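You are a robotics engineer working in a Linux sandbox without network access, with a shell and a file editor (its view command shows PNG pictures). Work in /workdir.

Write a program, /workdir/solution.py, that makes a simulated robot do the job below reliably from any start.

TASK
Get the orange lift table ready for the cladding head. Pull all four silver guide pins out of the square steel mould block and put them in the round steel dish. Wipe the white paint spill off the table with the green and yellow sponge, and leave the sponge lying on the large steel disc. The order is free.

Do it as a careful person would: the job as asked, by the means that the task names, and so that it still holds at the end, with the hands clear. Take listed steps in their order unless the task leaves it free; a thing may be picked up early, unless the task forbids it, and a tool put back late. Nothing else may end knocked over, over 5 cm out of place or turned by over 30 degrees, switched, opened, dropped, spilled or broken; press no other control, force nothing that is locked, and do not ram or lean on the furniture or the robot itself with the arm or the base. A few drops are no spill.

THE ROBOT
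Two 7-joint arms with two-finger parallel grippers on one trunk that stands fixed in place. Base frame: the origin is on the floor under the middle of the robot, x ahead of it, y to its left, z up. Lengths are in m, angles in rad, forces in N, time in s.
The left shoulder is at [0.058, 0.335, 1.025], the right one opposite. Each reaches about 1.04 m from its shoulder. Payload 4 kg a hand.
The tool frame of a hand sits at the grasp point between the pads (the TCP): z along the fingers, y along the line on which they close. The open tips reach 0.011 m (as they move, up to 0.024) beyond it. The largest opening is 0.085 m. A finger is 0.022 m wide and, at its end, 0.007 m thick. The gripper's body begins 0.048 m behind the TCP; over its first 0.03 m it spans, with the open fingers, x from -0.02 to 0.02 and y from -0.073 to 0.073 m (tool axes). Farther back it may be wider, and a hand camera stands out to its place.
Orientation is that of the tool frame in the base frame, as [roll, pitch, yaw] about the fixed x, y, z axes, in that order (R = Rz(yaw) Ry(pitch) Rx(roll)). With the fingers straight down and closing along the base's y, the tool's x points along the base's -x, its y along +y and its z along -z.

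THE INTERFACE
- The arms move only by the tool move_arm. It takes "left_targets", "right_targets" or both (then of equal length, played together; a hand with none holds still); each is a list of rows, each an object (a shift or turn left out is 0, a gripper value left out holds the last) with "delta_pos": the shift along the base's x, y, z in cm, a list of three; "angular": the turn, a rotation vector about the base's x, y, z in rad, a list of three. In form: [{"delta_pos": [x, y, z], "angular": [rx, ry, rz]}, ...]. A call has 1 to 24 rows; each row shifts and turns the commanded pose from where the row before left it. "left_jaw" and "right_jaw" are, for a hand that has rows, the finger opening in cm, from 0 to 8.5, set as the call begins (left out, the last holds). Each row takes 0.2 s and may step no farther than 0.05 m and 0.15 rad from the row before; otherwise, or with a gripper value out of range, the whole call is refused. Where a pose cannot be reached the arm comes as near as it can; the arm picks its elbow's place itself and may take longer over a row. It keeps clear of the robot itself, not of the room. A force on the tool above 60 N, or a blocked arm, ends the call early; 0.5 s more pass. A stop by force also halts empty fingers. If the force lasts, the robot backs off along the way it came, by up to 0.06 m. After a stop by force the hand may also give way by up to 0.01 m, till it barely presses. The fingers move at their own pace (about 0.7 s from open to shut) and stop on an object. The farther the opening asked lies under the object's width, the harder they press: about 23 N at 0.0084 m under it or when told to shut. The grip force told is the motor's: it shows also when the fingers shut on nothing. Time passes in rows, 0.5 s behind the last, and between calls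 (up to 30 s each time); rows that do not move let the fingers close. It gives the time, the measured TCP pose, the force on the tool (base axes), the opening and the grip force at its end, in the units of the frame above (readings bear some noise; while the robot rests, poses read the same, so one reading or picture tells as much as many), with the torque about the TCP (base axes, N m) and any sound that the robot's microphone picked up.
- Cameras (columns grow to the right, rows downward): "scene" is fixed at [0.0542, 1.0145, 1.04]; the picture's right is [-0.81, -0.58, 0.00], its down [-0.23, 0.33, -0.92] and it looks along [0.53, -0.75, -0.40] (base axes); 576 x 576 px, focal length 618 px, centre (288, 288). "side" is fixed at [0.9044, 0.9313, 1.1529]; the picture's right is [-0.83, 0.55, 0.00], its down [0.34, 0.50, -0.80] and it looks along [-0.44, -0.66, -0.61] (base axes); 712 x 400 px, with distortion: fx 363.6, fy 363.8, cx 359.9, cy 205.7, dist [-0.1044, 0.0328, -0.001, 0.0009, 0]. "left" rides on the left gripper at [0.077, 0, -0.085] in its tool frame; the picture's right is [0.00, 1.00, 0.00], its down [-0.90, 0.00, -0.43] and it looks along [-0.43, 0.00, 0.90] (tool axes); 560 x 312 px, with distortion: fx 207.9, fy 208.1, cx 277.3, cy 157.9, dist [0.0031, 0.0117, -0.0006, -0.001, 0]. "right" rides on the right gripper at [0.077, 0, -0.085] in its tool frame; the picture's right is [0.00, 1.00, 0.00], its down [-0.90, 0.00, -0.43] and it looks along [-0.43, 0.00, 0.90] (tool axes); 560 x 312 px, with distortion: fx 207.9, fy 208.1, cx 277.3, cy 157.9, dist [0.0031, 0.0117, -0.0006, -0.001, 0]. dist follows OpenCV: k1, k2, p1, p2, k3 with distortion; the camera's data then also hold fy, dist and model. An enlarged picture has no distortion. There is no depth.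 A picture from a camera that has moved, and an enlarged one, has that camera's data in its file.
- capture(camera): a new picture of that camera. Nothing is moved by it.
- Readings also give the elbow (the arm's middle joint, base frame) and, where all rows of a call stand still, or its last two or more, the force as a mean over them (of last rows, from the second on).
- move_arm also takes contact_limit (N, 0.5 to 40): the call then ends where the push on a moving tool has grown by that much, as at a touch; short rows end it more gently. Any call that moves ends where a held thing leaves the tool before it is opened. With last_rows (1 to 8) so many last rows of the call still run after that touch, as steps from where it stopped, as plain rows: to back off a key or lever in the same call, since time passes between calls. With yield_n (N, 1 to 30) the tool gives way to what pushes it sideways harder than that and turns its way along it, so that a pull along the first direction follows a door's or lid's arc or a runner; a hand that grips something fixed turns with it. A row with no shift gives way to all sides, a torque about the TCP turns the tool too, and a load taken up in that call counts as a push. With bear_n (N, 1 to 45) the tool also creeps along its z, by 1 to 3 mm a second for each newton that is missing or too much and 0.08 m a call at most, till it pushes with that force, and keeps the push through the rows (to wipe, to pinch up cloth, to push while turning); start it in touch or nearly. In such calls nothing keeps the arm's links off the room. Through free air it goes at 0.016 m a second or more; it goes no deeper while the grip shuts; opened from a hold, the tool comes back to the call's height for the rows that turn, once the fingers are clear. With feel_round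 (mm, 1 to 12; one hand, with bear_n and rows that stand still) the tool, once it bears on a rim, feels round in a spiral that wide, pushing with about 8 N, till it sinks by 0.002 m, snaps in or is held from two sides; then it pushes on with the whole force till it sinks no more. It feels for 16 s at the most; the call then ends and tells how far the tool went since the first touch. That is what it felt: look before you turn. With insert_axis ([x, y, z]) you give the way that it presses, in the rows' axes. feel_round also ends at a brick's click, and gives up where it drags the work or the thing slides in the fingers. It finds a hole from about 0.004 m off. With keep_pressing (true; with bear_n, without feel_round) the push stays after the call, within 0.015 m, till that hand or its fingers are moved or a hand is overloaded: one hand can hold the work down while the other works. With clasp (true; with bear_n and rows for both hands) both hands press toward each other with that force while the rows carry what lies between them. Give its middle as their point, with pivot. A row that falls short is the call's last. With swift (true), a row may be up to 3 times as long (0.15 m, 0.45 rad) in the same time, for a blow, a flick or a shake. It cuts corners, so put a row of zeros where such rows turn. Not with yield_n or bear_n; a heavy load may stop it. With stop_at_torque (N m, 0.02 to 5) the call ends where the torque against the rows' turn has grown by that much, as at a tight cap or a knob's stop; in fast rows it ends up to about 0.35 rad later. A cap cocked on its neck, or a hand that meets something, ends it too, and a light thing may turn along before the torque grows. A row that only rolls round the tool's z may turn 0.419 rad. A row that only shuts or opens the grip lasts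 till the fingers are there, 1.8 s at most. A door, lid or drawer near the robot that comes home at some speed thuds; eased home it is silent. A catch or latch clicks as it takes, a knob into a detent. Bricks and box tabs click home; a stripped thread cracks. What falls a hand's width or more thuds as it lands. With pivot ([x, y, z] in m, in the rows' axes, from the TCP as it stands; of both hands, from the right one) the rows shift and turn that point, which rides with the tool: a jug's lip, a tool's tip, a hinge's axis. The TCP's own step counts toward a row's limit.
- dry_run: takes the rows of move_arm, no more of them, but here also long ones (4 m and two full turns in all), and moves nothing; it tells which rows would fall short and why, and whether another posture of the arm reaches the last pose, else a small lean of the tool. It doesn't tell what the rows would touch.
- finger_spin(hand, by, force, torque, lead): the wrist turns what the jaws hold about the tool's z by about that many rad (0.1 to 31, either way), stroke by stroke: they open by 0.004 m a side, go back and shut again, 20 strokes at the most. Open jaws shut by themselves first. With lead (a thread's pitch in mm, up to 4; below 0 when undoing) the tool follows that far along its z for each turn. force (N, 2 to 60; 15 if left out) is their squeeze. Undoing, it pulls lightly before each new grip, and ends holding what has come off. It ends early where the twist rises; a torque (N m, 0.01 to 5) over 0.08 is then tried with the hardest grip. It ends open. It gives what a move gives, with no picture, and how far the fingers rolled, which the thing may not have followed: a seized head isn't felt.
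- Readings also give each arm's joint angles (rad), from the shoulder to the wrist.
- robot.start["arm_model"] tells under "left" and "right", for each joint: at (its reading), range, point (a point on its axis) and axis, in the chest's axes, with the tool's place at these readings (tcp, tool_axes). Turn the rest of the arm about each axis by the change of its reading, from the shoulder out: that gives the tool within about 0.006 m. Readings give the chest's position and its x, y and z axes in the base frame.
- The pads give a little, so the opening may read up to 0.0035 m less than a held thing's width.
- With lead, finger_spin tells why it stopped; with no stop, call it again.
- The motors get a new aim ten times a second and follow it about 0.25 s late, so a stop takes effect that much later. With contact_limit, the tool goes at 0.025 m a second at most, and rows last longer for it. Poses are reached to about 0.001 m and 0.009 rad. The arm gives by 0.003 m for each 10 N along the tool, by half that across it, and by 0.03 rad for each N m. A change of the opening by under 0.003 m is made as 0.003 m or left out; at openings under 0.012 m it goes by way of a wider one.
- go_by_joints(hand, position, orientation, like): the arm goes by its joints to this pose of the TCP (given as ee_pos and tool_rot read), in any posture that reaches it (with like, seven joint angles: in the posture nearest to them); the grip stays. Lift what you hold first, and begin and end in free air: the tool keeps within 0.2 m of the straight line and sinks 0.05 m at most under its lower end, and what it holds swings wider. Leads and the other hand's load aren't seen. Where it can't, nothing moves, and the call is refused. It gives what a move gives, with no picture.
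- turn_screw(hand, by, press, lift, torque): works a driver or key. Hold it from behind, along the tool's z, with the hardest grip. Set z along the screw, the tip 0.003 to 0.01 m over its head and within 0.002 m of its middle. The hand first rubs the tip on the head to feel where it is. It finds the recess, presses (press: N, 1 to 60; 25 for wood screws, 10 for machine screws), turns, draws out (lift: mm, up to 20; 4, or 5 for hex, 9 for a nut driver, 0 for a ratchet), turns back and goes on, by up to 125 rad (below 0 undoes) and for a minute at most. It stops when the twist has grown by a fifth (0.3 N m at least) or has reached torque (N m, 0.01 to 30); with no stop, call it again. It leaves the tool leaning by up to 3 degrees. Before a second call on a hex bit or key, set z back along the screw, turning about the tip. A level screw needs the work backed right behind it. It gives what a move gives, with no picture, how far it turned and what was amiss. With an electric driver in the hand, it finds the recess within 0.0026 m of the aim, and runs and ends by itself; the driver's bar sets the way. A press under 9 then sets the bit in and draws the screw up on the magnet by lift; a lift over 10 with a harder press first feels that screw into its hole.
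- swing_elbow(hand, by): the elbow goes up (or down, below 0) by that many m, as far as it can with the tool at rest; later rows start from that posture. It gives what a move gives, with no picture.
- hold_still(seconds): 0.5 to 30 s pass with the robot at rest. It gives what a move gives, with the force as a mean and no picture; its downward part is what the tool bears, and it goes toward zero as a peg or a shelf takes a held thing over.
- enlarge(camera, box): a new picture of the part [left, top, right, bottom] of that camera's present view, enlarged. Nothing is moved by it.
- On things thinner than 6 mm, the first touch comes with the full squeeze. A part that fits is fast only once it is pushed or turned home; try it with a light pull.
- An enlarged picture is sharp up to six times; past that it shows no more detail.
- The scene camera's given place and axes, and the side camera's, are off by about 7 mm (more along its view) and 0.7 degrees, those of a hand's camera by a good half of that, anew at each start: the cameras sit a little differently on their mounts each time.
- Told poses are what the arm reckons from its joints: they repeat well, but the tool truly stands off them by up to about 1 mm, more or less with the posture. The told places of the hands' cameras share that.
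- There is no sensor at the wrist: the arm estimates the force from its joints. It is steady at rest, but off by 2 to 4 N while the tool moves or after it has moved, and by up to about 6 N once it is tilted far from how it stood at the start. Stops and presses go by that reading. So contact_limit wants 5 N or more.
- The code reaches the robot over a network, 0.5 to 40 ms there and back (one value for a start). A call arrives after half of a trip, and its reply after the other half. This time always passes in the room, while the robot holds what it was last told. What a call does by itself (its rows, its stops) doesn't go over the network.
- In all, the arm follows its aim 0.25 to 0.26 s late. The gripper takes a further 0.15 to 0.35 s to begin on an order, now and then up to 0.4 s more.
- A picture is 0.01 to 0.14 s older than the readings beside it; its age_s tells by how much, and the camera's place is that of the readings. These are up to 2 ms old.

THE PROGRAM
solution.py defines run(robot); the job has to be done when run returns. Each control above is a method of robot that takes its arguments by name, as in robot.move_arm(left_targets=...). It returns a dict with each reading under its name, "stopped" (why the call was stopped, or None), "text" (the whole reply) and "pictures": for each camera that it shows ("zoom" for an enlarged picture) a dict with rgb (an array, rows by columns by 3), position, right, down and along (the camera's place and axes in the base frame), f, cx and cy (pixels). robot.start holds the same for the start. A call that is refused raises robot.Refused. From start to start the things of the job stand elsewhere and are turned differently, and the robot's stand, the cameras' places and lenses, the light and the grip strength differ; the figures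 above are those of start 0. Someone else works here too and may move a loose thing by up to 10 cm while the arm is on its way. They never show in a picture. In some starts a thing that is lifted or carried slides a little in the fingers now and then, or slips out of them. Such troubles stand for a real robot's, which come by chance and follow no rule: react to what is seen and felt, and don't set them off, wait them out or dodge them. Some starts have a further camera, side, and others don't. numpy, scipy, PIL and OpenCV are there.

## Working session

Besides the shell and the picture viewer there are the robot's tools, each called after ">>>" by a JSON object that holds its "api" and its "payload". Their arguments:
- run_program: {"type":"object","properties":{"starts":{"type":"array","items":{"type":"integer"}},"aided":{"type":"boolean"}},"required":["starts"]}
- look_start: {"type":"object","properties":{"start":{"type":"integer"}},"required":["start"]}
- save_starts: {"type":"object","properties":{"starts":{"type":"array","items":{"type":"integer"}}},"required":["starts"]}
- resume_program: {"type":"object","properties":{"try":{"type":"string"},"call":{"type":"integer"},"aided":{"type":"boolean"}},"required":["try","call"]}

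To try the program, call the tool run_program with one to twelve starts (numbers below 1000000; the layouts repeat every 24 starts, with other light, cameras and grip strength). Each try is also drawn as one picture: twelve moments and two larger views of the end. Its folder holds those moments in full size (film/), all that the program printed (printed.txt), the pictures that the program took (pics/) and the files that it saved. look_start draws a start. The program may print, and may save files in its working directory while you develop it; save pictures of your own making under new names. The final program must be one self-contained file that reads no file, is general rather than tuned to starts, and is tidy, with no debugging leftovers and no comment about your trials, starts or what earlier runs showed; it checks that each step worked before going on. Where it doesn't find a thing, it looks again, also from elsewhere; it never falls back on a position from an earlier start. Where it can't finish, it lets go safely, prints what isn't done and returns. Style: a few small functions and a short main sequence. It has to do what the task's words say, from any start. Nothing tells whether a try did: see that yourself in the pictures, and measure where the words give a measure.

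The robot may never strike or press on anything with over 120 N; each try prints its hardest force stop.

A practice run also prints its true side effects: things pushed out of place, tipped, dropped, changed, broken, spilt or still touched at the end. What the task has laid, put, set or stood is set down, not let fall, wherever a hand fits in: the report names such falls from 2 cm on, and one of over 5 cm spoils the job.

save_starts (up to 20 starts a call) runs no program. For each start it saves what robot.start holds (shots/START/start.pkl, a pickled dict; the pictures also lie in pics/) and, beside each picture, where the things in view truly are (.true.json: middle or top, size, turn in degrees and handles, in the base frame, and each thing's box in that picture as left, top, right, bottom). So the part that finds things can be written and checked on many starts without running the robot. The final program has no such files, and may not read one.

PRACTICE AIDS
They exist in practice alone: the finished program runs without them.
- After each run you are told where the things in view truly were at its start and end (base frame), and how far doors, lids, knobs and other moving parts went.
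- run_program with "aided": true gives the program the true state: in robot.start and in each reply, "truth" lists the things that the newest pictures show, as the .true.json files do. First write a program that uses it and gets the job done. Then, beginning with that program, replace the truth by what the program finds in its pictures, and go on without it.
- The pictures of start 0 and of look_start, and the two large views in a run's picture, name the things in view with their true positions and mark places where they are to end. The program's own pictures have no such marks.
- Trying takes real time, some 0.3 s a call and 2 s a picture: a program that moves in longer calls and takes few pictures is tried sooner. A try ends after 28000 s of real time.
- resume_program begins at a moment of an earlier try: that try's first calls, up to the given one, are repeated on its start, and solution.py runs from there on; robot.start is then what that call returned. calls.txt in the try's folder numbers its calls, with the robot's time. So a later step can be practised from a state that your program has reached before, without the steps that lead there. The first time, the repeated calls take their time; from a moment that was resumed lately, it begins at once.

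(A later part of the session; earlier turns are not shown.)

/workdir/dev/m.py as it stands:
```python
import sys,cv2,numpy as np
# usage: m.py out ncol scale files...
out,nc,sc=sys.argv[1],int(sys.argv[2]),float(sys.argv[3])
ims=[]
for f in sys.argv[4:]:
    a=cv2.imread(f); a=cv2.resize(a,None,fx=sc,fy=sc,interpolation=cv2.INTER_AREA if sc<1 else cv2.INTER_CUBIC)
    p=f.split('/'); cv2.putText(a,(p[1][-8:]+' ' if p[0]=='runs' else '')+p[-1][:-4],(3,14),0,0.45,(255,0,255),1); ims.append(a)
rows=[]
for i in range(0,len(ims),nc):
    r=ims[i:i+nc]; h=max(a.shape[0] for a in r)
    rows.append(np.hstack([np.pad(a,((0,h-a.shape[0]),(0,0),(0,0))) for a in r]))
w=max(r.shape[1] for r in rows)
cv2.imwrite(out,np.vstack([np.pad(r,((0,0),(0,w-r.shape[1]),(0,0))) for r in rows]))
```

>>> {"api": "run_program", "payload": {"starts": [24,26,27,28,32,33,34,40,44,46], "aided": true}}

```text
start 24: the program ran to its end; ended at 31 s after 31 calls; force stops 0; side effects: sponge was laid on the spill, not wiped over it; picture: runs/006_start24/film.png
truly, at the start (base frame, m): guide pin middle [0.571, 0.312, 0.564], turned -135.0 degrees; steel parts dish middle [0.348, 0.144, 0.536], turned -51.0 degrees; guide pin middle [0.466, 0.196, 0.564], turned -135.0 degrees; guide pin middle [0.672, 0.221, 0.564], turned -135.0 degrees; guide pin middle [0.568, 0.105, 0.564], turned -135.0 degrees; sponge middle [0.67, 0.586, 0.531]; large steel disc middle [0.775, 0.359, 0.526], turned -56.0 degrees; mould block middle [0.569, 0.209, 0.54], turned -132.0 degrees; lift table top middle [0.599, 0.256, 0.507], slid to -0.0 (shut -0.16, open 0.16)
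truly, at the end (base frame, m): guide pin middle [0.571, 0.312, 0.564], turned -135.0 degrees; steel parts dish middle [0.348, 0.144, 0.536], turned -51.0 degrees; guide pin middle [0.466, 0.196, 0.564], turned -135.0 degrees; guide pin middle [0.672, 0.221, 0.564], turned -135.0 degrees; guide pin middle [0.568, 0.105, 0.564], turned -135.0 degrees; sponge middle [0.67, 0.586, 0.531]; large steel disc middle [0.775, 0.359, 0.526], turned -56.0 degrees; lift table top middle [0.599, 0.256, 0.507], slid to -0.0 (shut -0.16, open 0.16); mould block middle [0.569, 0.209, 0.54], turned -132.0 degrees; outer lift cross arm middle [0.614, 0.271, 0.322], turned to -0.0 degrees (shut -22.0, open 26.0); inner lift cross arm middle [0.614, 0.271, 0.322], turned to -0.0 degrees (shut -22.0, open 26.0); spatter shield middle [0.428, 0.484, 0.23], turned -135.0 degrees
truly, parts that move: lift table top slides from -160 (shut) to 160 (open) mm: -0 at the start, -0 to -0 on the way, -0 at the end; inner lift cross arm turns from -22 (shut) to 26 (open) degrees: -0 at the start, -0 to -0 on the way, -0 at the end; outer lift cross arm turns from -22 (shut) to 26 (open) degrees: -0 at the start, -0 to -0 on the way, -0 at the end; lowering valve knob turns from 0 (shut) to 90 (open) degrees: 0 at the start, 0 to 0 on the way, 0 at the end
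mount [ 0.07710032 -0.00073438 -0.08400031] [-0.42979964 -0.00134291  0.90299953] 207.9 (312, 560, 3)

start 26: the program ran to its end; ended at 34 s after 31 calls; force stops 0; side effects: sponge was laid on the spill, not wiped over it; picture: runs/006_start26/film.png
truly, at the start (base frame, m): guide pin middle [0.571, 0.312, 0.564], turned -135.0 degrees; steel parts dish middle [0.336, 0.18, 0.536], turned -135.0 degrees; guide pin middle [0.466, 0.196, 0.564], turned -135.0 degrees; guide pin middle [0.672, 0.221, 0.564], turned -135.0 degrees; guide pin middle [0.568, 0.105, 0.564], turned -135.0 degrees; sponge middle [0.643, 0.565, 0.531]; large steel disc middle [0.797, 0.415, 0.526], turned -21.0 degrees; mould block middle [0.569, 0.209, 0.54], turned -132.0 degrees; lift table top middle [0.599, 0.256, 0.507], slid to -0.0 (shut -0.16, open 0.16)
truly, at the end (base frame, m): guide pin middle [0.571, 0.312, 0.564], turned -135.0 degrees; steel parts dish middle [0.336, 0.18, 0.536], turned -135.0 degrees; guide pin middle [0.466, 0.196, 0.564], turned -135.0 degrees; guide pin middle [0.672, 0.221, 0.564], turned -135.0 degrees; guide pin middle [0.568, 0.105, 0.564], turned -135.0 degrees; sponge middle [0.643, 0.565, 0.531]; large steel disc middle [0.797, 0.415, 0.526], turned -21.0 degrees; lift table top middle [0.599, 0.256, 0.507], slid to -0.0 (shut -0.16, open 0.16); mould block middle [0.569, 0.209, 0.54], turned -132.0 degrees; outer lift cross arm middle [0.614, 0.271, 0.322], turned to -0.0 degrees (shut -22.0, open 26.0); inner lift cross arm middle [0.614, 0.271, 0.322], turned to -0.0 degrees (shut -22.0, open 26.0); spatter shield middle [0.428, 0.484, 0.23], turned -135.0 degrees
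truly, parts that move: lift table top slides from -160 (shut) to 160 (open) mm: -0 at the start, -0 to -0 on the way, -0 at the end; inner lift cross arm turns from -22 (shut) to 26 (open) degrees: -0 at the start, -0 to -0 on the way, -0 at the end; outer lift cross arm turns from -22 (shut) to 26 (open) degrees: -0 at the start, -0 to -0 on the way, -0 at the end; lowering valve knob turns from 0 (shut) to 90 (open) degrees: 0 at the start, 0 to 0 on the way, 0 at the end
mount [ 0.07679815  0.00127222 -0.08419926] [-4.31900408e-01 -6.22441047e-04  9.01999790e-01] 207.9 (312, 560, 3)

start 27: the program ran to its end; ended at 35 s after 31 calls; force stops 0; side effects: sponge was laid on the spill, not wiped over it; picture: runs/006_start27/film.png
truly, at the start (base frame, m): guide pin middle [0.571, 0.312, 0.564], turned -135.0 degrees; steel parts dish middle [0.346, 0.146, 0.536], turned -143.0 degrees; guide pin middle [0.466, 0.196, 0.564], turned -135.0 degrees; guide pin middle [0.672, 0.221, 0.564], turned -135.0 degrees; guide pin middle [0.568, 0.105, 0.564], turned -135.0 degrees; sponge middle [0.647, 0.384, 0.531]; large steel disc middle [0.818, 0.281, 0.526], turned -111.0 degrees; mould block middle [0.569, 0.209, 0.54], turned -132.0 degrees; lift table top middle [0.599, 0.256, 0.507], slid to -0.0 (shut -0.16, open 0.16)
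truly, at the end (base frame, m): guide pin middle [0.571, 0.312, 0.564], turned -135.0 degrees; steel parts dish middle [0.346, 0.146, 0.536], turned -143.0 degrees; guide pin middle [0.466, 0.196, 0.564], turned -135.0 degrees; guide pin middle [0.672, 0.221, 0.564], turned -135.0 degrees; guide pin middle [0.568, 0.105, 0.564], turned -135.0 degrees; sponge middle [0.647, 0.384, 0.531]; large steel disc middle [0.818, 0.281, 0.526], turned -111.0 degrees; lift table top middle [0.599, 0.256, 0.507], slid to -0.0 (shut -0.16, open 0.16); mould block middle [0.569, 0.209, 0.54], turned -132.0 degrees; outer lift cross arm middle [0.614, 0.271, 0.322], turned to -0.0 degrees (shut -22.0, open 26.0); spatter shield middle [0.428, 0.484, 0.23], turned -135.0 degrees
truly, parts that move: lift table top slides from -160 (shut) to 160 (open) mm: -0 at the start, -0 to -0 on the way, -0 at the end; lowering valve knob turns from 0 (shut) to 90 (open) degrees: 0 at the start, 0 to 0 on the way, 0 at the end; outer lift cross arm turns from -22 (shut) to 26 (open) degrees: -0 at the start, -0 to -0 on the way, -0 at the end
mount [ 0.07650048 -0.00121886 -0.08439929] [-4.29699638e-01 -4.39870350e-04  9.03000419e-01] 207.9 (312, 560, 3)

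start 28: the program ran to its end; ended at 39 s after 31 calls; force stops 0; side effects: sponge was laid on the spill, not wiped over it; picture: runs/006_start28/film.png
truly, at the start (base frame, m): guide pin middle [0.571, 0.312, 0.564], turned -135.0 degrees; steel parts dish middle [0.389, 0.293, 0.536], turned -140.0 degrees; guide pin middle [0.466, 0.196, 0.564], turned -135.0 degrees; guide pin middle [0.672, 0.221, 0.564], turned -135.0 degrees; guide pin middle [0.568, 0.105, 0.564], turned -135.0 degrees; sponge middle [0.621, 0.525, 0.531]; large steel disc middle [0.8, 0.33, 0.526], turned 36.0 degrees; mould block middle [0.569, 0.209, 0.54], turned -132.0 degrees; lift table top middle [0.599, 0.256, 0.507], slid to -0.0 (shut -0.16, open 0.16)
truly, at the end (base frame, m): guide pin middle [0.571, 0.312, 0.564], turned -135.0 degrees; steel parts dish middle [0.389, 0.293, 0.536], turned -140.0 degrees; guide pin middle [0.466, 0.196, 0.564], turned -135.0 degrees; guide pin middle [0.672, 0.221, 0.564], turned -135.0 degrees; guide pin middle [0.568, 0.105, 0.564], turned -135.0 degrees; sponge middle [0.621, 0.525, 0.531]; large steel disc middle [0.8, 0.33, 0.526], turned 36.0 degrees; lift table top middle [0.599, 0.256, 0.507], slid to -0.0 (shut -0.16, open 0.16); mould block middle [0.569, 0.209, 0.54], turned -132.0 degrees; outer lift cross arm middle [0.614, 0.271, 0.322], turned to -0.0 degrees (shut -22.0, open 26.0); inner lift cross arm middle [0.614, 0.271, 0.322], turned to -0.0 degrees (shut -22.0, open 26.0); spatter shield middle [0.428, 0.484, 0.23], turned -135.0 degrees
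truly, parts that move: lift table top slides from -160 (shut) to 160 (open) mm: -0 at the start, -0 to -0 on the way, -0 at the end; inner lift cross arm turns from -22 (shut) to 26 (open) degrees: -0 at the start, -0 to -0 on the way, -0 at the end; outer lift cross arm turns from -22 (shut) to 26 (open) degrees: -0 at the start, -0 to -0 on the way, -0 at the end
mount [ 0.07460012  0.00040037 -0.08209947] [-4.29799394e-01  1.37069050e-04  9.02901363e-01] 207.9 (312, 560, 3)

start 32: the program ran to its end; ended at 36 s after 31 calls; force stops 0; side effects: sponge was laid on the spill, not wiped over it; picture: runs/006_start32/film.png
truly, at the start (base frame, m): guide pin middle [0.606, 0.277, 0.564], turned -135.0 degrees; steel parts dish middle [0.392, 0.235, 0.536], turned 49.0 degrees; guide pin middle [0.502, 0.161, 0.564], turned -135.0 degrees; guide pin middle [0.707, 0.186, 0.564], turned -135.0 degrees; guide pin middle [0.603, 0.07, 0.564], turned -135.0 degrees; sponge middle [0.745, 0.255, 0.531]; large steel disc middle [0.859, 0.398, 0.526], turned -87.0 degrees; mould block middle [0.605, 0.173, 0.54], turned -132.0 degrees; lift table top middle [0.635, 0.221, 0.507], slid to -0.0 (shut -0.16, open 0.16)
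truly, at the end (base frame, m): guide pin middle [0.606, 0.277, 0.564], turned -135.0 degrees; steel parts dish middle [0.392, 0.235, 0.536], turned 49.0 degrees; guide pin middle [0.502, 0.161, 0.564], turned -135.0 degrees; guide pin middle [0.707, 0.186, 0.564], turned -135.0 degrees; guide pin middle [0.603, 0.07, 0.564], turned -135.0 degrees; sponge middle [0.745, 0.255, 0.531]; large steel disc middle [0.859, 0.398, 0.526], turned -87.0 degrees; lift table top middle [0.635, 0.221, 0.507], slid to -0.0 (shut -0.16, open 0.16); mould block middle [0.605, 0.173, 0.54], turned -132.0 degrees; outer lift cross arm middle [0.649, 0.235, 0.322], turned to -0.0 degrees (shut -22.0, open 26.0); inner lift cross arm middle [0.649, 0.235, 0.322], turned to -0.0 degrees (shut -22.0, open 26.0); spatter shield middle [0.463, 0.449, 0.23], turned -135.0 degrees
truly, parts that move: lift table top slides from -160 (shut) to 160 (open) mm: -0 at the start, -0 to -0 on the way, -0 at the end; inner lift cross arm turns from -22 (shut) to 26 (open) degrees: -0 at the start, -0 to -0 on the way, -0 at the end; outer lift cross arm turns from -22 (shut) to 26 (open) degrees: -0 at the start, -0 to -0 on the way, -0 at the end; lowering valve knob turns from 0 (shut) to 90 (open) degrees: 0 at the start, 0 to 0 on the way, 0 at the end; left screen wing turns from 0 (shut) to 25 (open) degrees: 0 at the start, 0 to 0 on the way, 0 at the end
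mount [ 0.07800052 -0.00088791 -0.08379965] [-4.30000280e-01  7.12911166e-04  9.02799784e-01] 207.9 (312, 560, 3)

start 33: the program ran to its end; ended at 32 s after 31 calls; force stops 0; side effects: sponge was laid on the spill, not wiped over it; picture: runs/006_start33/film.png
truly, at the start (base frame, m): guide pin middle [0.571, 0.312, 0.564], turned -135.0 degrees; steel parts dish middle [0.315, 0.148, 0.536], turned 31.0 degrees; guide pin middle [0.466, 0.196, 0.564], turned -135.0 degrees; guide pin middle [0.672, 0.221, 0.564], turned -135.0 degrees; guide pin middle [0.568, 0.105, 0.564], turned -135.0 degrees; sponge middle [0.813, 0.484, 0.531]; large steel disc middle [0.639, 0.547, 0.526], turned -63.0 degrees; mould block middle [0.569, 0.209, 0.54], turned -132.0 degrees; lift table top middle [0.599, 0.256, 0.507], slid to -0.0 (shut -0.16, open 0.16)
truly, at the end (base frame, m): guide pin middle [0.571, 0.312, 0.564], turned -135.0 degrees; steel parts dish middle [0.315, 0.148, 0.536], turned 31.0 degrees; guide pin middle [0.466, 0.196, 0.564], turned -135.0 degrees; guide pin middle [0.672, 0.221, 0.564], turned -135.0 degrees; guide pin middle [0.568, 0.105, 0.564], turned -135.0 degrees; sponge middle [0.813, 0.484, 0.531]; large steel disc middle [0.639, 0.547, 0.526], turned -63.0 degrees; lift table top middle [0.599, 0.256, 0.507], slid to -0.0 (shut -0.16, open 0.16); mould block middle [0.569, 0.209, 0.54], turned -132.0 degrees; outer lift cross arm middle [0.614, 0.271, 0.322], turned to -0.0 degrees (shut -22.0, open 26.0); inner lift cross arm middle [0.614, 0.271, 0.322], turned to -0.0 degrees (shut -22.0, open 26.0); spatter shield middle [0.428, 0.484, 0.23], turned -135.0 degrees
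truly, parts that move: lift table top slides from -160 (shut) to 160 (open) mm: -0 at the start, -0 to -0 on the way, -0 at the end; inner lift cross arm turns from -22 (shut) to 26 (open) degrees: -0 at the start, -0 to -0 on the way, -0 at the end; outer lift cross arm turns from -22 (shut) to 26 (open) degrees: -0 at the start, -0 to -0 on the way, -0 at the end; left screen wing turns from 0 (shut) to 25 (open) degrees: 0 at the start, 0 to 0 on the way, 0 at the end; lowering valve knob turns from 0 (shut) to 90 (open) degrees: 0 at the start, 0 to 0 on the way, 0 at the end
mount [ 0.07746907 -0.00031983 -0.08434537] [-4.30505925e-01 -5.21717326e-04  9.02540656e-01] 207.9 (312, 560, 3)

start 34: the program ran to its end; ended at 34 s after 31 calls; force stops 0; side effects: sponge was laid on the spill, not wiped over it; picture: runs/006_start34/film.png
truly, at the start (base frame, m): guide pin middle [0.606, 0.277, 0.564], turned -135.0 degrees; steel parts dish middle [0.344, 0.117, 0.536], turned 31.0 degrees; guide pin middle [0.502, 0.161, 0.564], turned -135.0 degrees; guide pin middle [0.707, 0.186, 0.564], turned -135.0 degrees; guide pin middle [0.603, 0.07, 0.564], turned -135.0 degrees; sponge middle [0.656, 0.538, 0.531]; large steel disc middle [0.815, 0.38, 0.526], turned 64.0 degrees; mould block middle [0.605, 0.173, 0.54], turned -132.0 degrees; lift table top middle [0.635, 0.221, 0.507], slid to -0.0 (shut -0.16, open 0.16)
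truly, at the end (base frame, m): guide pin middle [0.606, 0.277, 0.564], turned -135.0 degrees; steel parts dish middle [0.344, 0.117, 0.536], turned 31.0 degrees; guide pin middle [0.502, 0.161, 0.564], turned -135.0 degrees; guide pin middle [0.707, 0.186, 0.564], turned -135.0 degrees; guide pin middle [0.603, 0.07, 0.564], turned -135.0 degrees; sponge middle [0.656, 0.538, 0.531]; large steel disc middle [0.815, 0.38, 0.526], turned 64.0 degrees; lift table top middle [0.635, 0.221, 0.507], slid to -0.0 (shut -0.16, open 0.16); mould block middle [0.605, 0.173, 0.54], turned -132.0 degrees; outer lift cross arm middle [0.649, 0.235, 0.322], turned to -0.0 degrees (shut -22.0, open 26.0); inner lift cross arm middle [0.649, 0.235, 0.322], turned to -0.0 degrees (shut -22.0, open 26.0); spatter shield middle [0.463, 0.449, 0.23], turned -135.0 degrees
truly, parts that move: lift table top slides from -160 (shut) to 160 (open) mm: -0 at the start, -0 to -0 on the way, -0 at the end; inner lift cross arm turns from -22 (shut) to 26 (open) degrees: -0 at the start, -0 to -0 on the way, -0 at the end; outer lift cross arm turns from -22 (shut) to 26 (open) degrees: -0 at the start, -0 to -0 on the way, -0 at the end; lowering valve knob turns from 0 (shut) to 90 (open) degrees: 0 at the start, 0 to 0 on the way, 0 at the end
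mount [ 0.07742975  0.00074455 -0.08405534] [-4.29794867e-01 -4.82813063e-04  9.02861666e-01] 207.9 (312, 560, 3)

start 40: the program ran to its end; ended at 31 s after 31 calls; force stops 0; side effects: sponge was laid on the spill, not wiped over it; picture: runs/006_start40/film.png
truly, at the start (base frame, m): guide pin middle [0.642, 0.312, 0.564], turned -135.0 degrees; steel parts dish middle [0.457, 0.071, 0.536], turned 121.0 degrees; guide pin middle [0.537, 0.196, 0.564], turned -135.0 degrees; guide pin middle [0.743, 0.221, 0.564], turned -135.0 degrees; guide pin middle [0.638, 0.105, 0.564], turned -135.0 degrees; sponge middle [0.74, 0.588, 0.531]; large steel disc middle [0.835, 0.442, 0.526], turned 44.0 degrees; mould block middle [0.64, 0.209, 0.54], turned -132.0 degrees
truly, at the end (base frame, m): guide pin middle [0.642, 0.312, 0.564], turned -135.0 degrees; steel parts dish middle [0.457, 0.071, 0.536], turned 121.0 degrees; guide pin middle [0.537, 0.196, 0.564], turned -135.0 degrees; guide pin middle [0.743, 0.221, 0.564], turned -135.0 degrees; guide pin middle [0.638, 0.105, 0.564], turned -135.0 degrees; sponge middle [0.74, 0.588, 0.531]; large steel disc middle [0.835, 0.442, 0.526], turned 44.0 degrees; lift table top middle [0.67, 0.256, 0.507], slid to -0.0 (shut -0.16, open 0.16); mould block middle [0.64, 0.209, 0.54], turned -132.0 degrees; outer lift cross arm middle [0.684, 0.271, 0.322], turned to -0.0 degrees (shut -22.0, open 26.0); inner lift cross arm middle [0.684, 0.271, 0.322], turned to -0.0 degrees (shut -22.0, open 26.0); spatter shield middle [0.499, 0.484, 0.23], turned -135.0 degrees
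truly, parts that move: lift table top slides from -160 (shut) to 160 (open) mm: -0 at the start, -0 to -0 on the way, -0 at the end; inner lift cross arm turns from -22 (shut) to 26 (open) degrees: -0 at the start, -0 to -0 on the way, -0 at the end; outer lift cross arm turns from -22 (shut) to 26 (open) degrees: -0 at the start, -0 to -0 on the way, -0 at the end
mount [ 7.60160840e-02  4.45100387e-05 -8.41760833e-02] [-0.42969584  0.00155364  0.90302959] 207.9 (312, 560, 3)

start 44: the program ran to its end; ended at 32 s after 31 calls; force stops 0; side effects: sponge was laid on the spill, not wiped over it; picture: runs/006_start44/film.png
truly, at the start (base frame, m): guide pin middle [0.571, 0.312, 0.564], turned -135.0 degrees; steel parts dish middle [0.334, 0.255, 0.536], turned 137.0 degrees; guide pin middle [0.466, 0.196, 0.564], turned -135.0 degrees; guide pin middle [0.672, 0.221, 0.564], turned -135.0 degrees; guide pin middle [0.568, 0.105, 0.564], turned -135.0 degrees; sponge middle [0.614, 0.547, 0.531]; large steel disc middle [0.682, 0.386, 0.526], turned -47.0 degrees; mould block middle [0.569, 0.209, 0.54], turned -132.0 degrees; lift table top middle [0.599, 0.256, 0.507], slid to -0.0 (shut -0.16, open 0.16)
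truly, at the end (base frame, m): guide pin middle [0.571, 0.312, 0.564], turned -135.0 degrees; steel parts dish middle [0.334, 0.255, 0.536], turned 137.0 degrees; guide pin middle [0.466, 0.196, 0.564], turned -135.0 degrees; guide pin middle [0.672, 0.221, 0.564], turned -135.0 degrees; guide pin middle [0.568, 0.105, 0.564], turned -135.0 degrees; sponge middle [0.614, 0.547, 0.531]; large steel disc middle [0.682, 0.386, 0.526], turned -47.0 degrees; lift table top middle [0.599, 0.256, 0.507], slid to -0.0 (shut -0.16, open 0.16); mould block middle [0.569, 0.209, 0.54], turned -132.0 degrees; outer lift cross arm middle [0.614, 0.271, 0.322], turned to -0.0 degrees (shut -22.0, open 26.0); inner lift cross arm middle [0.614, 0.271, 0.322], turned to -0.0 degrees (shut -22.0, open 26.0); spatter shield middle [0.428, 0.484, 0.23], turned -135.0 degrees
truly, parts that move: lift table top slides from -160 (shut) to 160 (open) mm: -0 at the start, -0 to -0 on the way, -0 at the end; inner lift cross arm turns from -22 (shut) to 26 (open) degrees: -0 at the start, -0 to -0 on the way, -0 at the end; outer lift cross arm turns from -22 (shut) to 26 (open) degrees: -0 at the start, -0 to -0 on the way, -0 at the end
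mount [ 0.07708233  0.00097295 -0.08382355] [-4.30601284e-01 -7.49450741e-04  9.02570453e-01] 207.9 (312, 560, 3)

start 46: the program ran to its end; ended at 33 s after 31 calls; force stops 0; side effects: sponge was laid on the spill, not wiped over it; picture: runs/006_start46/film.png
truly, at the start (base frame, m): guide pin middle [0.606, 0.348, 0.564], turned -135.0 degrees; steel parts dish middle [0.396, 0.151, 0.536], turned 45.0 degrees; guide pin middle [0.502, 0.232, 0.564], turned -135.0 degrees; guide pin middle [0.707, 0.257, 0.564], turned -135.0 degrees; guide pin middle [0.603, 0.141, 0.564], turned -135.0 degrees; sponge middle [0.74, 0.576, 0.531]; large steel disc middle [0.944, 0.377, 0.526], turned -5.0 degrees; mould block middle [0.605, 0.244, 0.54], turned -132.0 degrees; lift table top middle [0.635, 0.292, 0.507], slid to -0.0 (shut -0.16, open 0.16)
truly, at the end (base frame, m): guide pin middle [0.606, 0.348, 0.564], turned -135.0 degrees; steel parts dish middle [0.396, 0.151, 0.536], turned 45.0 degrees; guide pin middle [0.502, 0.232, 0.564], turned -135.0 degrees; guide pin middle [0.707, 0.257, 0.564], turned -135.0 degrees; guide pin middle [0.603, 0.141, 0.564], turned -135.0 degrees; sponge middle [0.74, 0.576, 0.531]; large steel disc middle [0.944, 0.377, 0.526], turned -5.0 degrees; lift table top middle [0.635, 0.292, 0.507], slid to -0.0 (shut -0.16, open 0.16); mould block middle [0.605, 0.244, 0.54], turned -132.0 degrees; outer lift cross arm middle [0.649, 0.306, 0.322], turned to -0.0 degrees (shut -22.0, open 26.0); inner lift cross arm middle [0.649, 0.306, 0.322], turned to -0.0 degrees (shut -22.0, open 26.0); spatter shield middle [0.463, 0.52, 0.23], turned -135.0 degrees
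truly, parts that move: lift table top slides from -160 (shut) to 160 (open) mm: -0 at the start, -0 to -0 on the way, -0 at the end; inner lift cross arm turns from -22 (shut) to 26 (open) degrees: -0 at the start, -0 to -0 on the way, -0 at the end; outer lift cross arm turns from -22 (shut) to 26 (open) degrees: -0 at the start, -0 to -0 on the way, -0 at the end; lowering valve knob turns from 0 (shut) to 90 (open) degrees: 0 at the start, 0 to 0 on the way, 0 at the end; left screen wing turns from 0 (shut) to 25 (open) degrees: 0 at the start, 0 to 0 on the way, 0 at the end
mount [ 0.07760012 -0.00023405 -0.0843001 ] [-4.28400209e-01  5.74145115e-05  9.03600098e-01] 207.9 (312, 560, 3)
```

```bash
cd /workdir
cat > dev/show.py <<'E'
import pickle,glob,sys,cv2,numpy as np
def load(pat='runs/006_*'):
    return {int(d.split('start')[1]):pickle.load(open(d+'/data.pkl','rb')) for d in sorted(glob.glob(pat))}
def grid(ims,nc,out,sc=1):
    ims=[cv2.resize(np.ascontiguousarray(a),None,fx=sc,fy=sc,interpolation=cv2.INTER_AREA) for a in ims]
    ims=[a if a.ndim==3 else np.dstack([a]*3) for a in ims]
    h=max(a.shape[0] for a in ims);w=max(a.shape[1] for a in ims)
    ims=[np.pad(a,((0,h-a.shape[0]),(0,w-a.shape[1]),(0,0))) for a in ims]
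    while len(ims)%nc: ims.append(ims[0]*0)
    cv2.imwrite(out,np.vstack([np.hstack(ims[i:i+nc]) for i in range(0,len(ims),nc)])[:,:,::-1])
if __name__=='__main__':
    D=load()
    grid([o['pic']['rgb'] for o in D[33][0]],4,'dev/a.png',0.7)
    grid([o['pic']['rgb'][:,124:436] for s in D for o in D[s][0] if o['tag'].startswith('pin')],12,'dev/b.png',0.4)
E
python3 dev/show.py
```

```text
(no output)
```

View /workdir/dev/a.png

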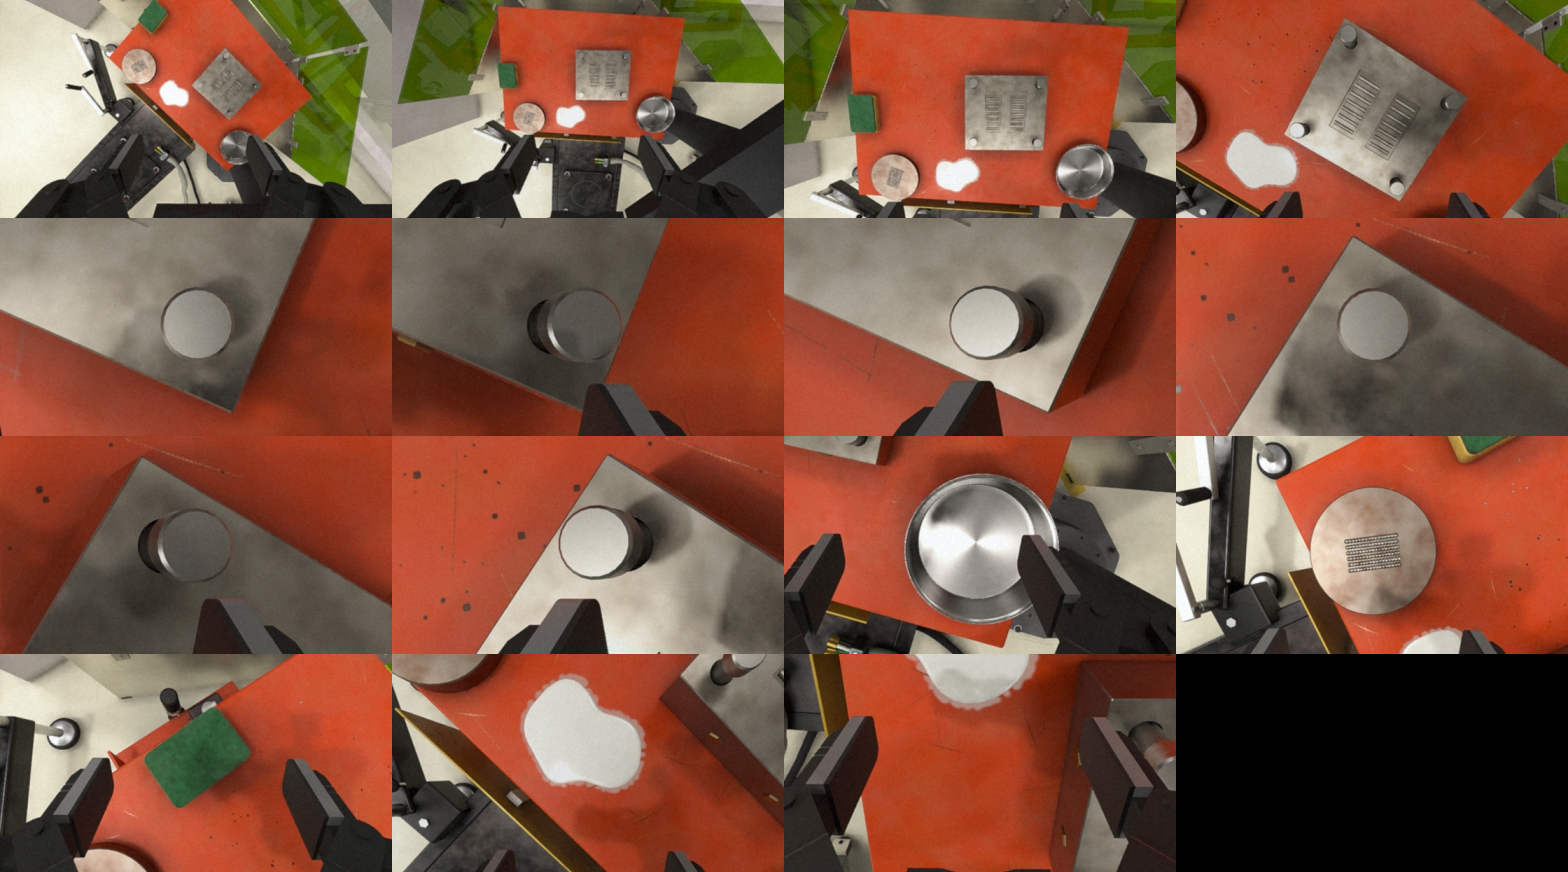

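View /workdir/dev/b.png

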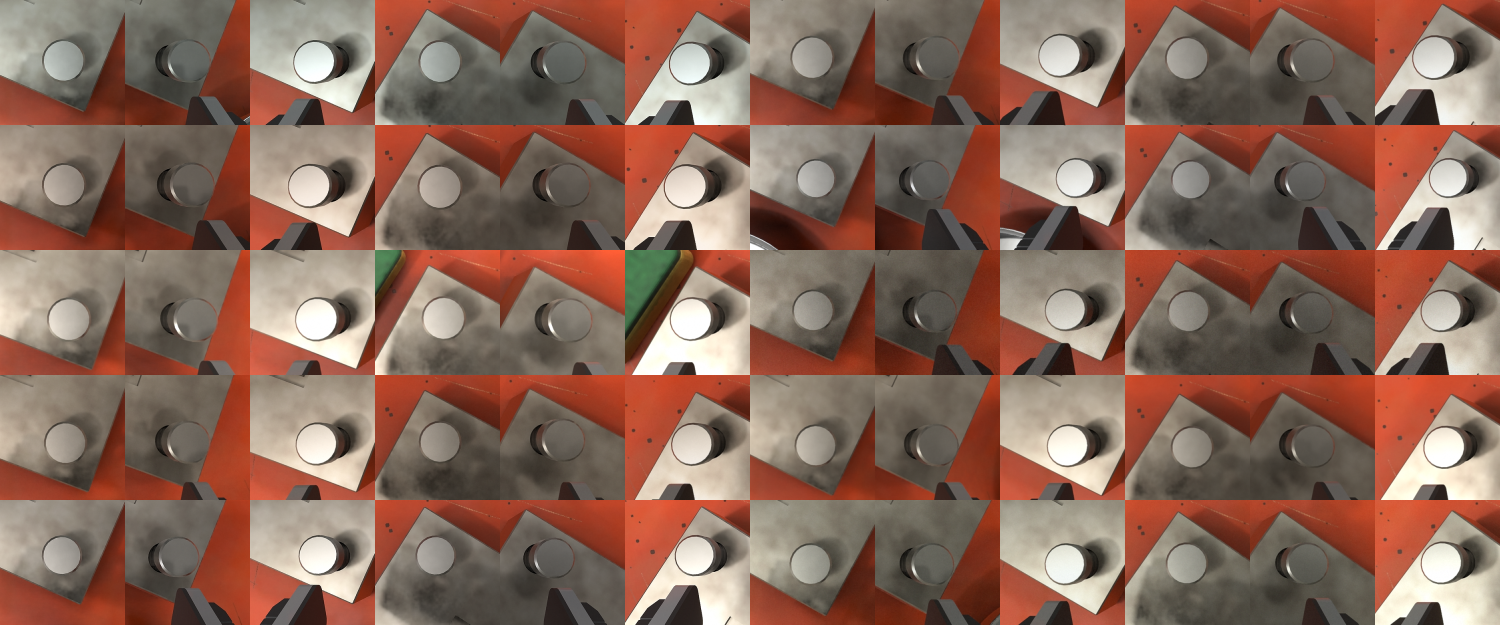

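```bash
cd /workdir && cat > dev/p1.py <<'E'
import sys; sys.path.insert(0,'dev')
from show import *
import json,time
def top_view(pic,c,half,res):
    g=np.arange(-round(half/res),round(half/res)+1)*res
    xy=np.stack(np.meshgrid(c[0]+g,c[1]+g),-1)
    d=np.dstack([xy,np.full(xy.shape[:2],c[2])])-pic['position']
    w=np.maximum(d@pic['along'],1e-3)
    u=pic['cx']+pic['f']*(d@pic['right'])/w-0.5; v=pic['cy']+pic['f']*(d@pic['down'])/w-0.5
    return cv2.remap(pic['rgb'].astype('f4'),u.astype('f4'),v.astype('f4'),cv2.INTER_LINEAR),xy
def sdf(xy,half,rad,yaw):
    c,s=np.cos(yaw),np.sin(yaw)
    q=np.abs(xy@np.array([[c,-s],[s,c]]))-np.array(half)+rad
    return np.linalg.norm(np.maximum(q,0),axis=-1)+np.minimum(q.max(-1),0)-rad
def steel(im):
    r,g,b=im[...,0],im[...,1],im[...,2]
    return np.clip((0.55-(r-g)/(r+5))/0.2,0,1)
def green(im):
    r,g,b=im[...,0],im[...,1],im[...,2]
    return np.clip(((g-r)/(g+5)-0.1)/0.15,0,1)*np.clip((b/(g+5)-0.2)/0.1,0,1)
def fit(feat,xy,half,rad,yaws,res,band):
    n=int((np.hypot(*half)+3*band)/res); g=np.arange(-n,n+1)*res; k=np.stack(np.meshgrid(g,g),-1)
    best=(-9,)
    for yaw in yaws:
        d=sdf(k,half,rad,yaw)/band
        K=(-d*np.exp(-d*d)).astype('f4'); K=np.where(K>0,K/K[K>0].sum(),K/-K[K<0].sum())
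        s=cv2.filter2D(feat,-1,K,borderType=cv2.BORDER_REPLICATE)
        i=np.unravel_index(s.argmax(),s.shape)
        if s[i]>best[0]: best=(s[i],xy[i],yaw,s)
    return best
if __name__=='__main__':
    for i in range(24):
        s=pickle.load(open(f'shots/{i}/start.pkl','rb'))['pictures']['left']; print(s['f'],s['rgb'].shape[1],s['dist'][0],end='; ')
    print()
    D=load()
    SH={'mould block':((.1,.09),.002,.565,steel),'steel parts dish':((.074,.074),.074,.557,steel),'large steel disc':((.066,.066),.066,.537,steel),'sponge':((.045,.03),.008,.547,green)}
    for s,(out,T,m) in D.items():
        P={o['tag']:o for o in out}
        for tag in ('first','survey','close'):
            line=f'{s} {tag:6s}'
            for n,(half,rad,z,f) in SH.items():
                t=[t for t in T if t['name']==n][0]; c=np.array(t['centre'][:2])
                if tag=='close':
                    res=.001; im,xy=top_view(P['block' if n=='mould block' else n]['pic'],[*c,z],.17,res); band=.004
                else:
                    res=.003; im,xy=top_view(P[tag]['pic'],[.6,.28,z],.5,res); band=.006
                b=fit(f(im).astype('f4'),xy,half,rad,[0] if rad==half[0] else np.radians(np.arange(0,180,3)),res,band)
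                sec=b[3][np.linalg.norm(xy-b[1],axis=-1)>.04].max()
                line+=f' | {n[-5:]} {b[0]:.2f}/{sec:.2f} {np.round((b[1]-c)*1000).astype(int)} {np.degrees(b[2]):.0f}'
            print(line)
E
time python3 dev/p1.py
```

```text
207.9 560 0.0031; 207.9 560 0.0031; 207.9 560 0.0031; 207.9 560 0.0031; 207.9 560 0.0031; 207.9 560 0.0031; 207.9 560 0.0031; 207.9 560 0.0031; 207.9 560 0.0031; 207.9 560 0.0031; 207.9 560 0.0031; 207.9 560 0.0031; 207.9 560 0.0031; 207.9 560 0.0031; 207.9 560 0.0031; 207.9 560 0.0031; 207.9 560 0.0031; 207.9 560 0.0031; 207.9 560 0.0031; 207.9 560 0.0031; 207.9 560 0.0031; 207.9 560 0.0031; 207.9 560 0.0031; 207.9 560 0.0031; 
24 first  | block 0.79/0.33 [ 1 -7] 48 |  dish 0.61/0.34 [ 0 -5] 0 |  disc 0.88/0.33 [-1 -4] 0 | ponge 0.98/0.34 [-4 -6] 90
24 survey | block 0.77/0.33 [-2 -4] 48 |  dish 0.62/0.35 [-3 -2] 0 |  disc 0.87/0.33 [-4 -4] 0 | ponge 0.97/0.39 [-7 -6] 90
24 close  | block 0.84/0.32 [-1 -4] 48 |  dish 0.62/0.11 [-2 -2] 0 |  disc 0.82/0.17 [-1 -3] 0 | ponge 0.83/0.29 [ 0 -4] 90
26 first  | block 0.82/0.35 [4 2] 48 |  dish 0.66/0.29 [6 7] 0 |  disc 0.79/0.38 [7 0] 0 | ponge 0.96/0.33 [8 3] 75
26 survey | block 0.74/0.33 [ 4 -1] 48 |  dish 0.72/0.35 [6 1] 0 |  disc 0.92/0.35 [ 7 -3] 0 | ponge 0.95/0.33 [ 8 -3] 75
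26 close  | block 0.77/0.30 [5 2] 48 |  dish 0.62/0.12 [3 4] 0 |  disc 0.93/0.18 [2 3] 0 | ponge 0.80/0.28 [3 4] 75
27 first  | block 0.87/0.36 [ 4 -7] 48 |  dish 0.65/0.32 [ 5 -7] 0 |  disc 0.67/0.36 [ 4 -4] 0 | ponge 0.99/0.33 [ 4 -5] 36
27 survey | block 0.85/0.36 [ 1 -7] 48 |  dish 0.67/0.33 [ 2 -7] 0 |  disc 0.96/0.35 [ 1 -7] 0 | ponge 0.95/0.32 [ 1 -8] 36
27 close  | block 0.82/0.32 [ 2 -5] 48 |  dish 0.57/0.12 [ 1 -3] 0 |  disc 0.97/0.16 [ 1 -5] 0 | ponge 0.74/0.27 [ 2 -4] 36
28 first  | block 0.92/0.39 [4 2] 48 |  dish 0.63/0.27 [10 -1] 0 |  disc 0.85/0.35 [-2 -2] 0 | ponge 0.93/0.31 [ 3 -8] 108
28 survey | block 0.86/0.36 [1 2] 48 |  dish 0.42/0.32 [10 -4] 0 |  disc 0.93/0.28 [-5 -2] 0 | ponge 0.91/0.30 [ 0 -8] 108
28 close  | block 0.55/0.26 [4 2] 48 |  dish 0.58/0.19 [5 0] 0 |  disc 0.50/0.16 [ 3 -2] 0 | ponge 0.97/0.32 [2 1] 108
32 first  | block 0.79/0.43 [-8 -7] 48 |  dish 0.54/0.31 [ -8 -12] 0 |  disc 0.51/0.39 [-10  -7] 0 | ponge 0.94/0.34 [-7 -5] 135
32 survey | block 0.75/0.40 [-8 -1] 48 |  dish 0.49/0.34 [-8 -6] 0 |  disc 0.77/0.39 [-10  -1] 0 | ponge 0.97/0.32 [-10  -2] 135
32 close  | block 0.75/0.32 [-7 -4] 48 |  dish 0.52/0.15 [-6 -6] 0 |  disc 0.80/0.17 [-7 -5] 0 | ponge 0.83/0.28 [-8 -4] 135
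33 first  | block 0.90/0.38 [-8 -4] 48 |  dish 0.53/0.28 [-6  0] 0 |  disc 0.72/0.36 [-6 -9] 0 | ponge 0.95/0.40 [-9 -9] 138
33 survey | block 0.86/0.36 [-8 -1] 48 |  dish 0.59/0.32 [-6  3] 0 |  disc 0.68/0.35 [-9 -6] 0 | ponge 0.96/0.33 [-12  -6] 138
33 close  | block 0.91/0.39 [-5 -3] 48 |  dish 0.67/0.12 [-2  0] 0 |  disc 0.69/0.28 [-2 -2] 0 | ponge 0.95/0.31 [-2 -3] 138
34 first  | block 0.92/0.39 [-2  2] 48 |  dish 0.63/0.30 [1 1] 0 |  disc 0.72/0.37 [-5  2] 0 | ponge 0.98/0.33 [-5  0] 135
34 survey | block 0.89/0.38 [-2  2] 48 |  dish 0.62/0.33 [1 4] 0 |  disc 0.94/0.37 [-5  2] 0 | ponge 0.97/0.32 [-5  0] 135
34 close  | block 0.93/0.39 [-4  2] 48 |  dish 0.69/0.12 [-3  4] 0 |  disc 0.86/0.17 [-3 -1] 0 | ponge 0.88/0.30 [-3  0] 138
40 first  | block 0.89/0.38 [-4  2] 48 |  dish 0.61/0.32 [-1  8] 0 |  disc 0.64/0.37 [-7  3] 0 | ponge 0.96/0.32 [-5  1] 132
40 survey | block 0.84/0.35 [-1  8] 48 |  dish 0.62/0.35 [ 2 11] 0 |  disc 0.93/0.37 [-1  6] 0 | ponge 0.93/0.33 [-2  7] 132
40 close  | block 0.94/0.38 [-4  1] 48 |  dish 0.67/0.16 [-2  3] 0 |  disc 0.87/0.18 [-3 -1] 0 | ponge 0.95/0.31 [-3 -1] 132
44 first  | block 0.92/0.41 [-2  2] 48 |  dish 0.61/0.31 [5 1] 0 |  disc 0.91/0.36 [-4 -1] 0 | ponge 0.97/0.32 [ 1 -6] 66
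44 survey | block 0.91/0.39 [1 2] 48 |  dish 0.57/0.31 [5 1] 0 |  disc 0.87/0.35 [-1 -1] 0 | ponge 0.94/0.34 [ 1 -6] 66
44 close  | block 0.56/0.26 [0 3] 48 |  dish 0.54/0.17 [3 2] 0 |  disc 0.49/0.18 [0 6] 0 | ponge 0.98/0.32 [0 1] 63
46 first  | block 0.88/0.37 [-5  0] 48 |  dish 0.63/0.26 [0 3] 0 |  disc 0.36/0.35 [-389   71] 0 | ponge 0.95/0.41 [-5 -5] 141
46 survey | block 0.83/0.34 [-5  0] 48 |  dish 0.62/0.26 [0 3] 0 |  disc 0.80/0.34 [-8 -1] 0 | ponge 0.94/0.31 [-5 -5] 141
46 close  | block 0.89/0.35 [-5  0] 48 |  dish 0.77/0.13 [-3  2] 0 |  disc 0.63/0.18 [-3  1] 0 | ponge 0.97/0.31 [-3  1] 141
real	0m16.997s
user	0m16.862s
sys	0m0.255s
```

```bash
cd /workdir && cat > dev/p2.py <<'E'
import sys; sys.path.insert(0,'dev')
from p1 import *
from scipy.optimize import least_squares
D=load()
ims=[]
for s,(out,T,m) in D.items():
    P={o['tag']:o for o in out}
    c=[t for t in T if t['name']=='steel parts dish'][0]['centre'][:2]
    im,xy=top_view(P['steel parts dish']['pic'],[*c,.557],.17,.001)
    print(s,'dish',[round(float(fit(steel(im).astype('f4'),xy,(r,r),r,[0],.001,.003)[0]),2) for r in np.arange(.068,.079,.001)],end=' ')
    im,xy=top_view(P['survey']['pic'],[.6,.28,.515],.48,.003)
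    r,g,b=im[...,0],im[...,1],im[...,2]; o=(r-g)/(r+5)
    print('table',np.round(np.percentile(o[(o>.4)&(r>80)],[5,50,95]),2),np.median(im[(o>.4)&(r>80)],0))
    ims+= [im.astype('u1')[::-1],(steel(im)*255).astype('u1')[::-1]]
grid(ims[4:16],6,'dev/a.png',0.8)
def ring(pic,P,r=.010,w=.0007,res=.0002):
    im,xy=top_view(pic,P,.03,res); f=np.log(im[...,1]+15)
    n=int((r+4*w)/res); g=np.arange(-n,n+1)*res; d=(np.hypot(*np.meshgrid(g,g))-r)/w
    K=(2*d*d-1)*np.exp(-d*d); K=np.where(K>0,K/K[K>0].sum(),K/-K[K<0].sum())
    s=cv2.filter2D(f.astype('f4'),-1,K.astype('f4'),borderType=cv2.BORDER_REPLICATE); s[np.linalg.norm(xy-P[:2],axis=-1)>.015]=0
    i=np.unravel_index(s.argmax(),s.shape)
    return xy[i],s[i],s[np.linalg.norm(xy-xy[i],axis=-1)>.002].max()
for s,(out,T,m) in D.items():
    pins=[o for o in out if o['tag'].startswith('pin')]
    line=f'{s} '
    for k in (0,3):
        A=[];B=[]
        for o in pins[k:k+3]:
            xy,sc,s2=ring(o['pic'],o['P']-[0,0,.0005]); d=np.array([*xy,o['P'][2]-.0005])-o['pic']['position']; d/=np.linalg.norm(d)
            M=np.eye(3)-np.outer(d,d); A.append(M);B.append(M@o['pic']['position'])
            line+=f'{sc:.2f}/{s2:.2f} '
        X=np.linalg.lstsq(np.vstack(A),np.hstack(B))[0]; r=np.vstack(A)@X-np.hstack(B)
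        line+=f'{np.round((X-o["P"])*1000,1)} res {np.abs(r).max()*1000:.2f} | '
    print(line)
E
python3 dev/p2.py
```

```text
24 dish [0.29, 0.3, 0.32, 0.34, 0.36, 0.41, 0.53, 0.7, 0.75, 0.65, 0.46] table [0.48 0.55 0.62] [184.16406   78.228516  50.608887]
26 dish [0.29, 0.3, 0.32, 0.34, 0.37, 0.42, 0.52, 0.69, 0.82, 0.81, 0.65] table [0.49 0.58 0.64] [200.        80.58008   50.833984]
27 dish [0.29, 0.3, 0.32, 0.34, 0.37, 0.4, 0.47, 0.62, 0.8, 0.84, 0.71] table [0.51 0.6  0.65] [193.75781   73.56836   44.710938]
28 dish [0.4, 0.46, 0.55, 0.65, 0.7, 0.64, 0.53, 0.43, 0.37, 0.33, 0.3] table [0.48 0.58 0.63] [183.1582   72.82422  46.03125]
32 dish [0.29, 0.3, 0.32, 0.34, 0.37, 0.41, 0.47, 0.54, 0.62, 0.65, 0.6] table [0.49 0.58 0.64] [248.07422  97.22656  59.89746]
33 dish [0.31, 0.33, 0.35, 0.39, 0.45, 0.54, 0.64, 0.69, 0.63, 0.51, 0.41] table [0.5  0.59 0.64] [185.125    71.93164  42.90381]
34 dish [0.31, 0.33, 0.36, 0.4, 0.45, 0.54, 0.66, 0.72, 0.66, 0.53, 0.43] table [0.53 0.6  0.66] [177.09375  67.36279  39.86328]
40 dish [0.32, 0.34, 0.36, 0.39, 0.42, 0.5, 0.63, 0.71, 0.7, 0.58, 0.47] table [0.52 0.59 0.65] [209.21875  81.02734  49.1875 ]
44 dish [0.4, 0.44, 0.51, 0.58, 0.62, 0.59, 0.51, 0.43, 0.36, 0.32, 0.29] table [0.5  0.59 0.64] [198.0166  77.4375  48.    ]
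46 dish [0.33, 0.35, 0.38, 0.41, 0.47, 0.62, 0.75, 0.75, 0.61, 0.45, 0.38] table [0.49 0.57 0.63] [191.94238   78.33984   47.210938]
24 0.36/0.03 0.11/0.10 0.59/0.15 [-0.4 -1.2 -6. ] res 1.27 | 0.33/0.02 0.13/0.12 0.61/0.16 [-1.4 -0.9 -8.8] res 2.22 | 
26 0.24/0.03 0.10/0.09 0.40/0.12 [ 3.6  4.4 -6.1] res 2.38 | 0.25/0.02 0.12/0.10 0.42/0.13 [2.6 2.3 3. ] res 0.11 | 
27 0.26/0.04 0.11/0.10 0.46/0.14 [ 0.8 -1.8 -2.2] res 1.62 | 0.24/0.03 0.13/0.11 0.50/0.15 [ 0.1 -3.4  4.5] res 0.58 | 
28 0.19/0.04 0.11/0.10 0.20/0.12 [  5.5  -1.2 -18.9] res 1.17 | 0.17/0.04 0.12/0.11 0.20/0.14 [  5.   -1.  -12.9] res 0.96 | 
32 0.26/0.04 0.09/0.09 0.47/0.13 [-6.6 -0.8 -3.9] res 1.23 | 0.27/0.06 0.09/0.09 0.46/0.13 [-6.6 -0.7 -7.1] res 2.16 | 
33 0.26/0.03 0.09/0.09 0.41/0.13 [-0.6 -0.1 -9.7] res 0.92 | 0.26/0.03 0.12/0.11 0.40/0.14 [-1.3 -1.3 -6.4] res 0.68 | 
34 0.30/0.03 0.11/0.09 0.51/0.13 [-3.7  2.9 -8.6] res 1.37 | 0.31/0.02 0.11/0.11 0.53/0.14 [-3.7  2.4 -8. ] res 1.42 | 
40 0.33/0.02 0.10/0.08 0.55/0.12 [ -2.6   1.5 -10. ] res 1.51 | 0.31/0.02 0.10/0.10 0.55/0.12 [-3.7 -0.2 -4.9] res 0.42 | 
44 0.21/0.03 0.13/0.12 0.25/0.14 [  2.4   1.4 -12.9] res 1.03 | 0.19/0.02 0.14/0.12 0.26/0.14 [  1.8   1.6 -11.9] res 0.50 | 
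46 0.27/0.02 0.11/0.10 0.40/0.11 [-3.3  0.7 -6.7] res 0.53 | 0.28/0.03 0.14/0.11 0.41/0.13 [-2.8  0.6 -8.4] res 0.44 | 
```

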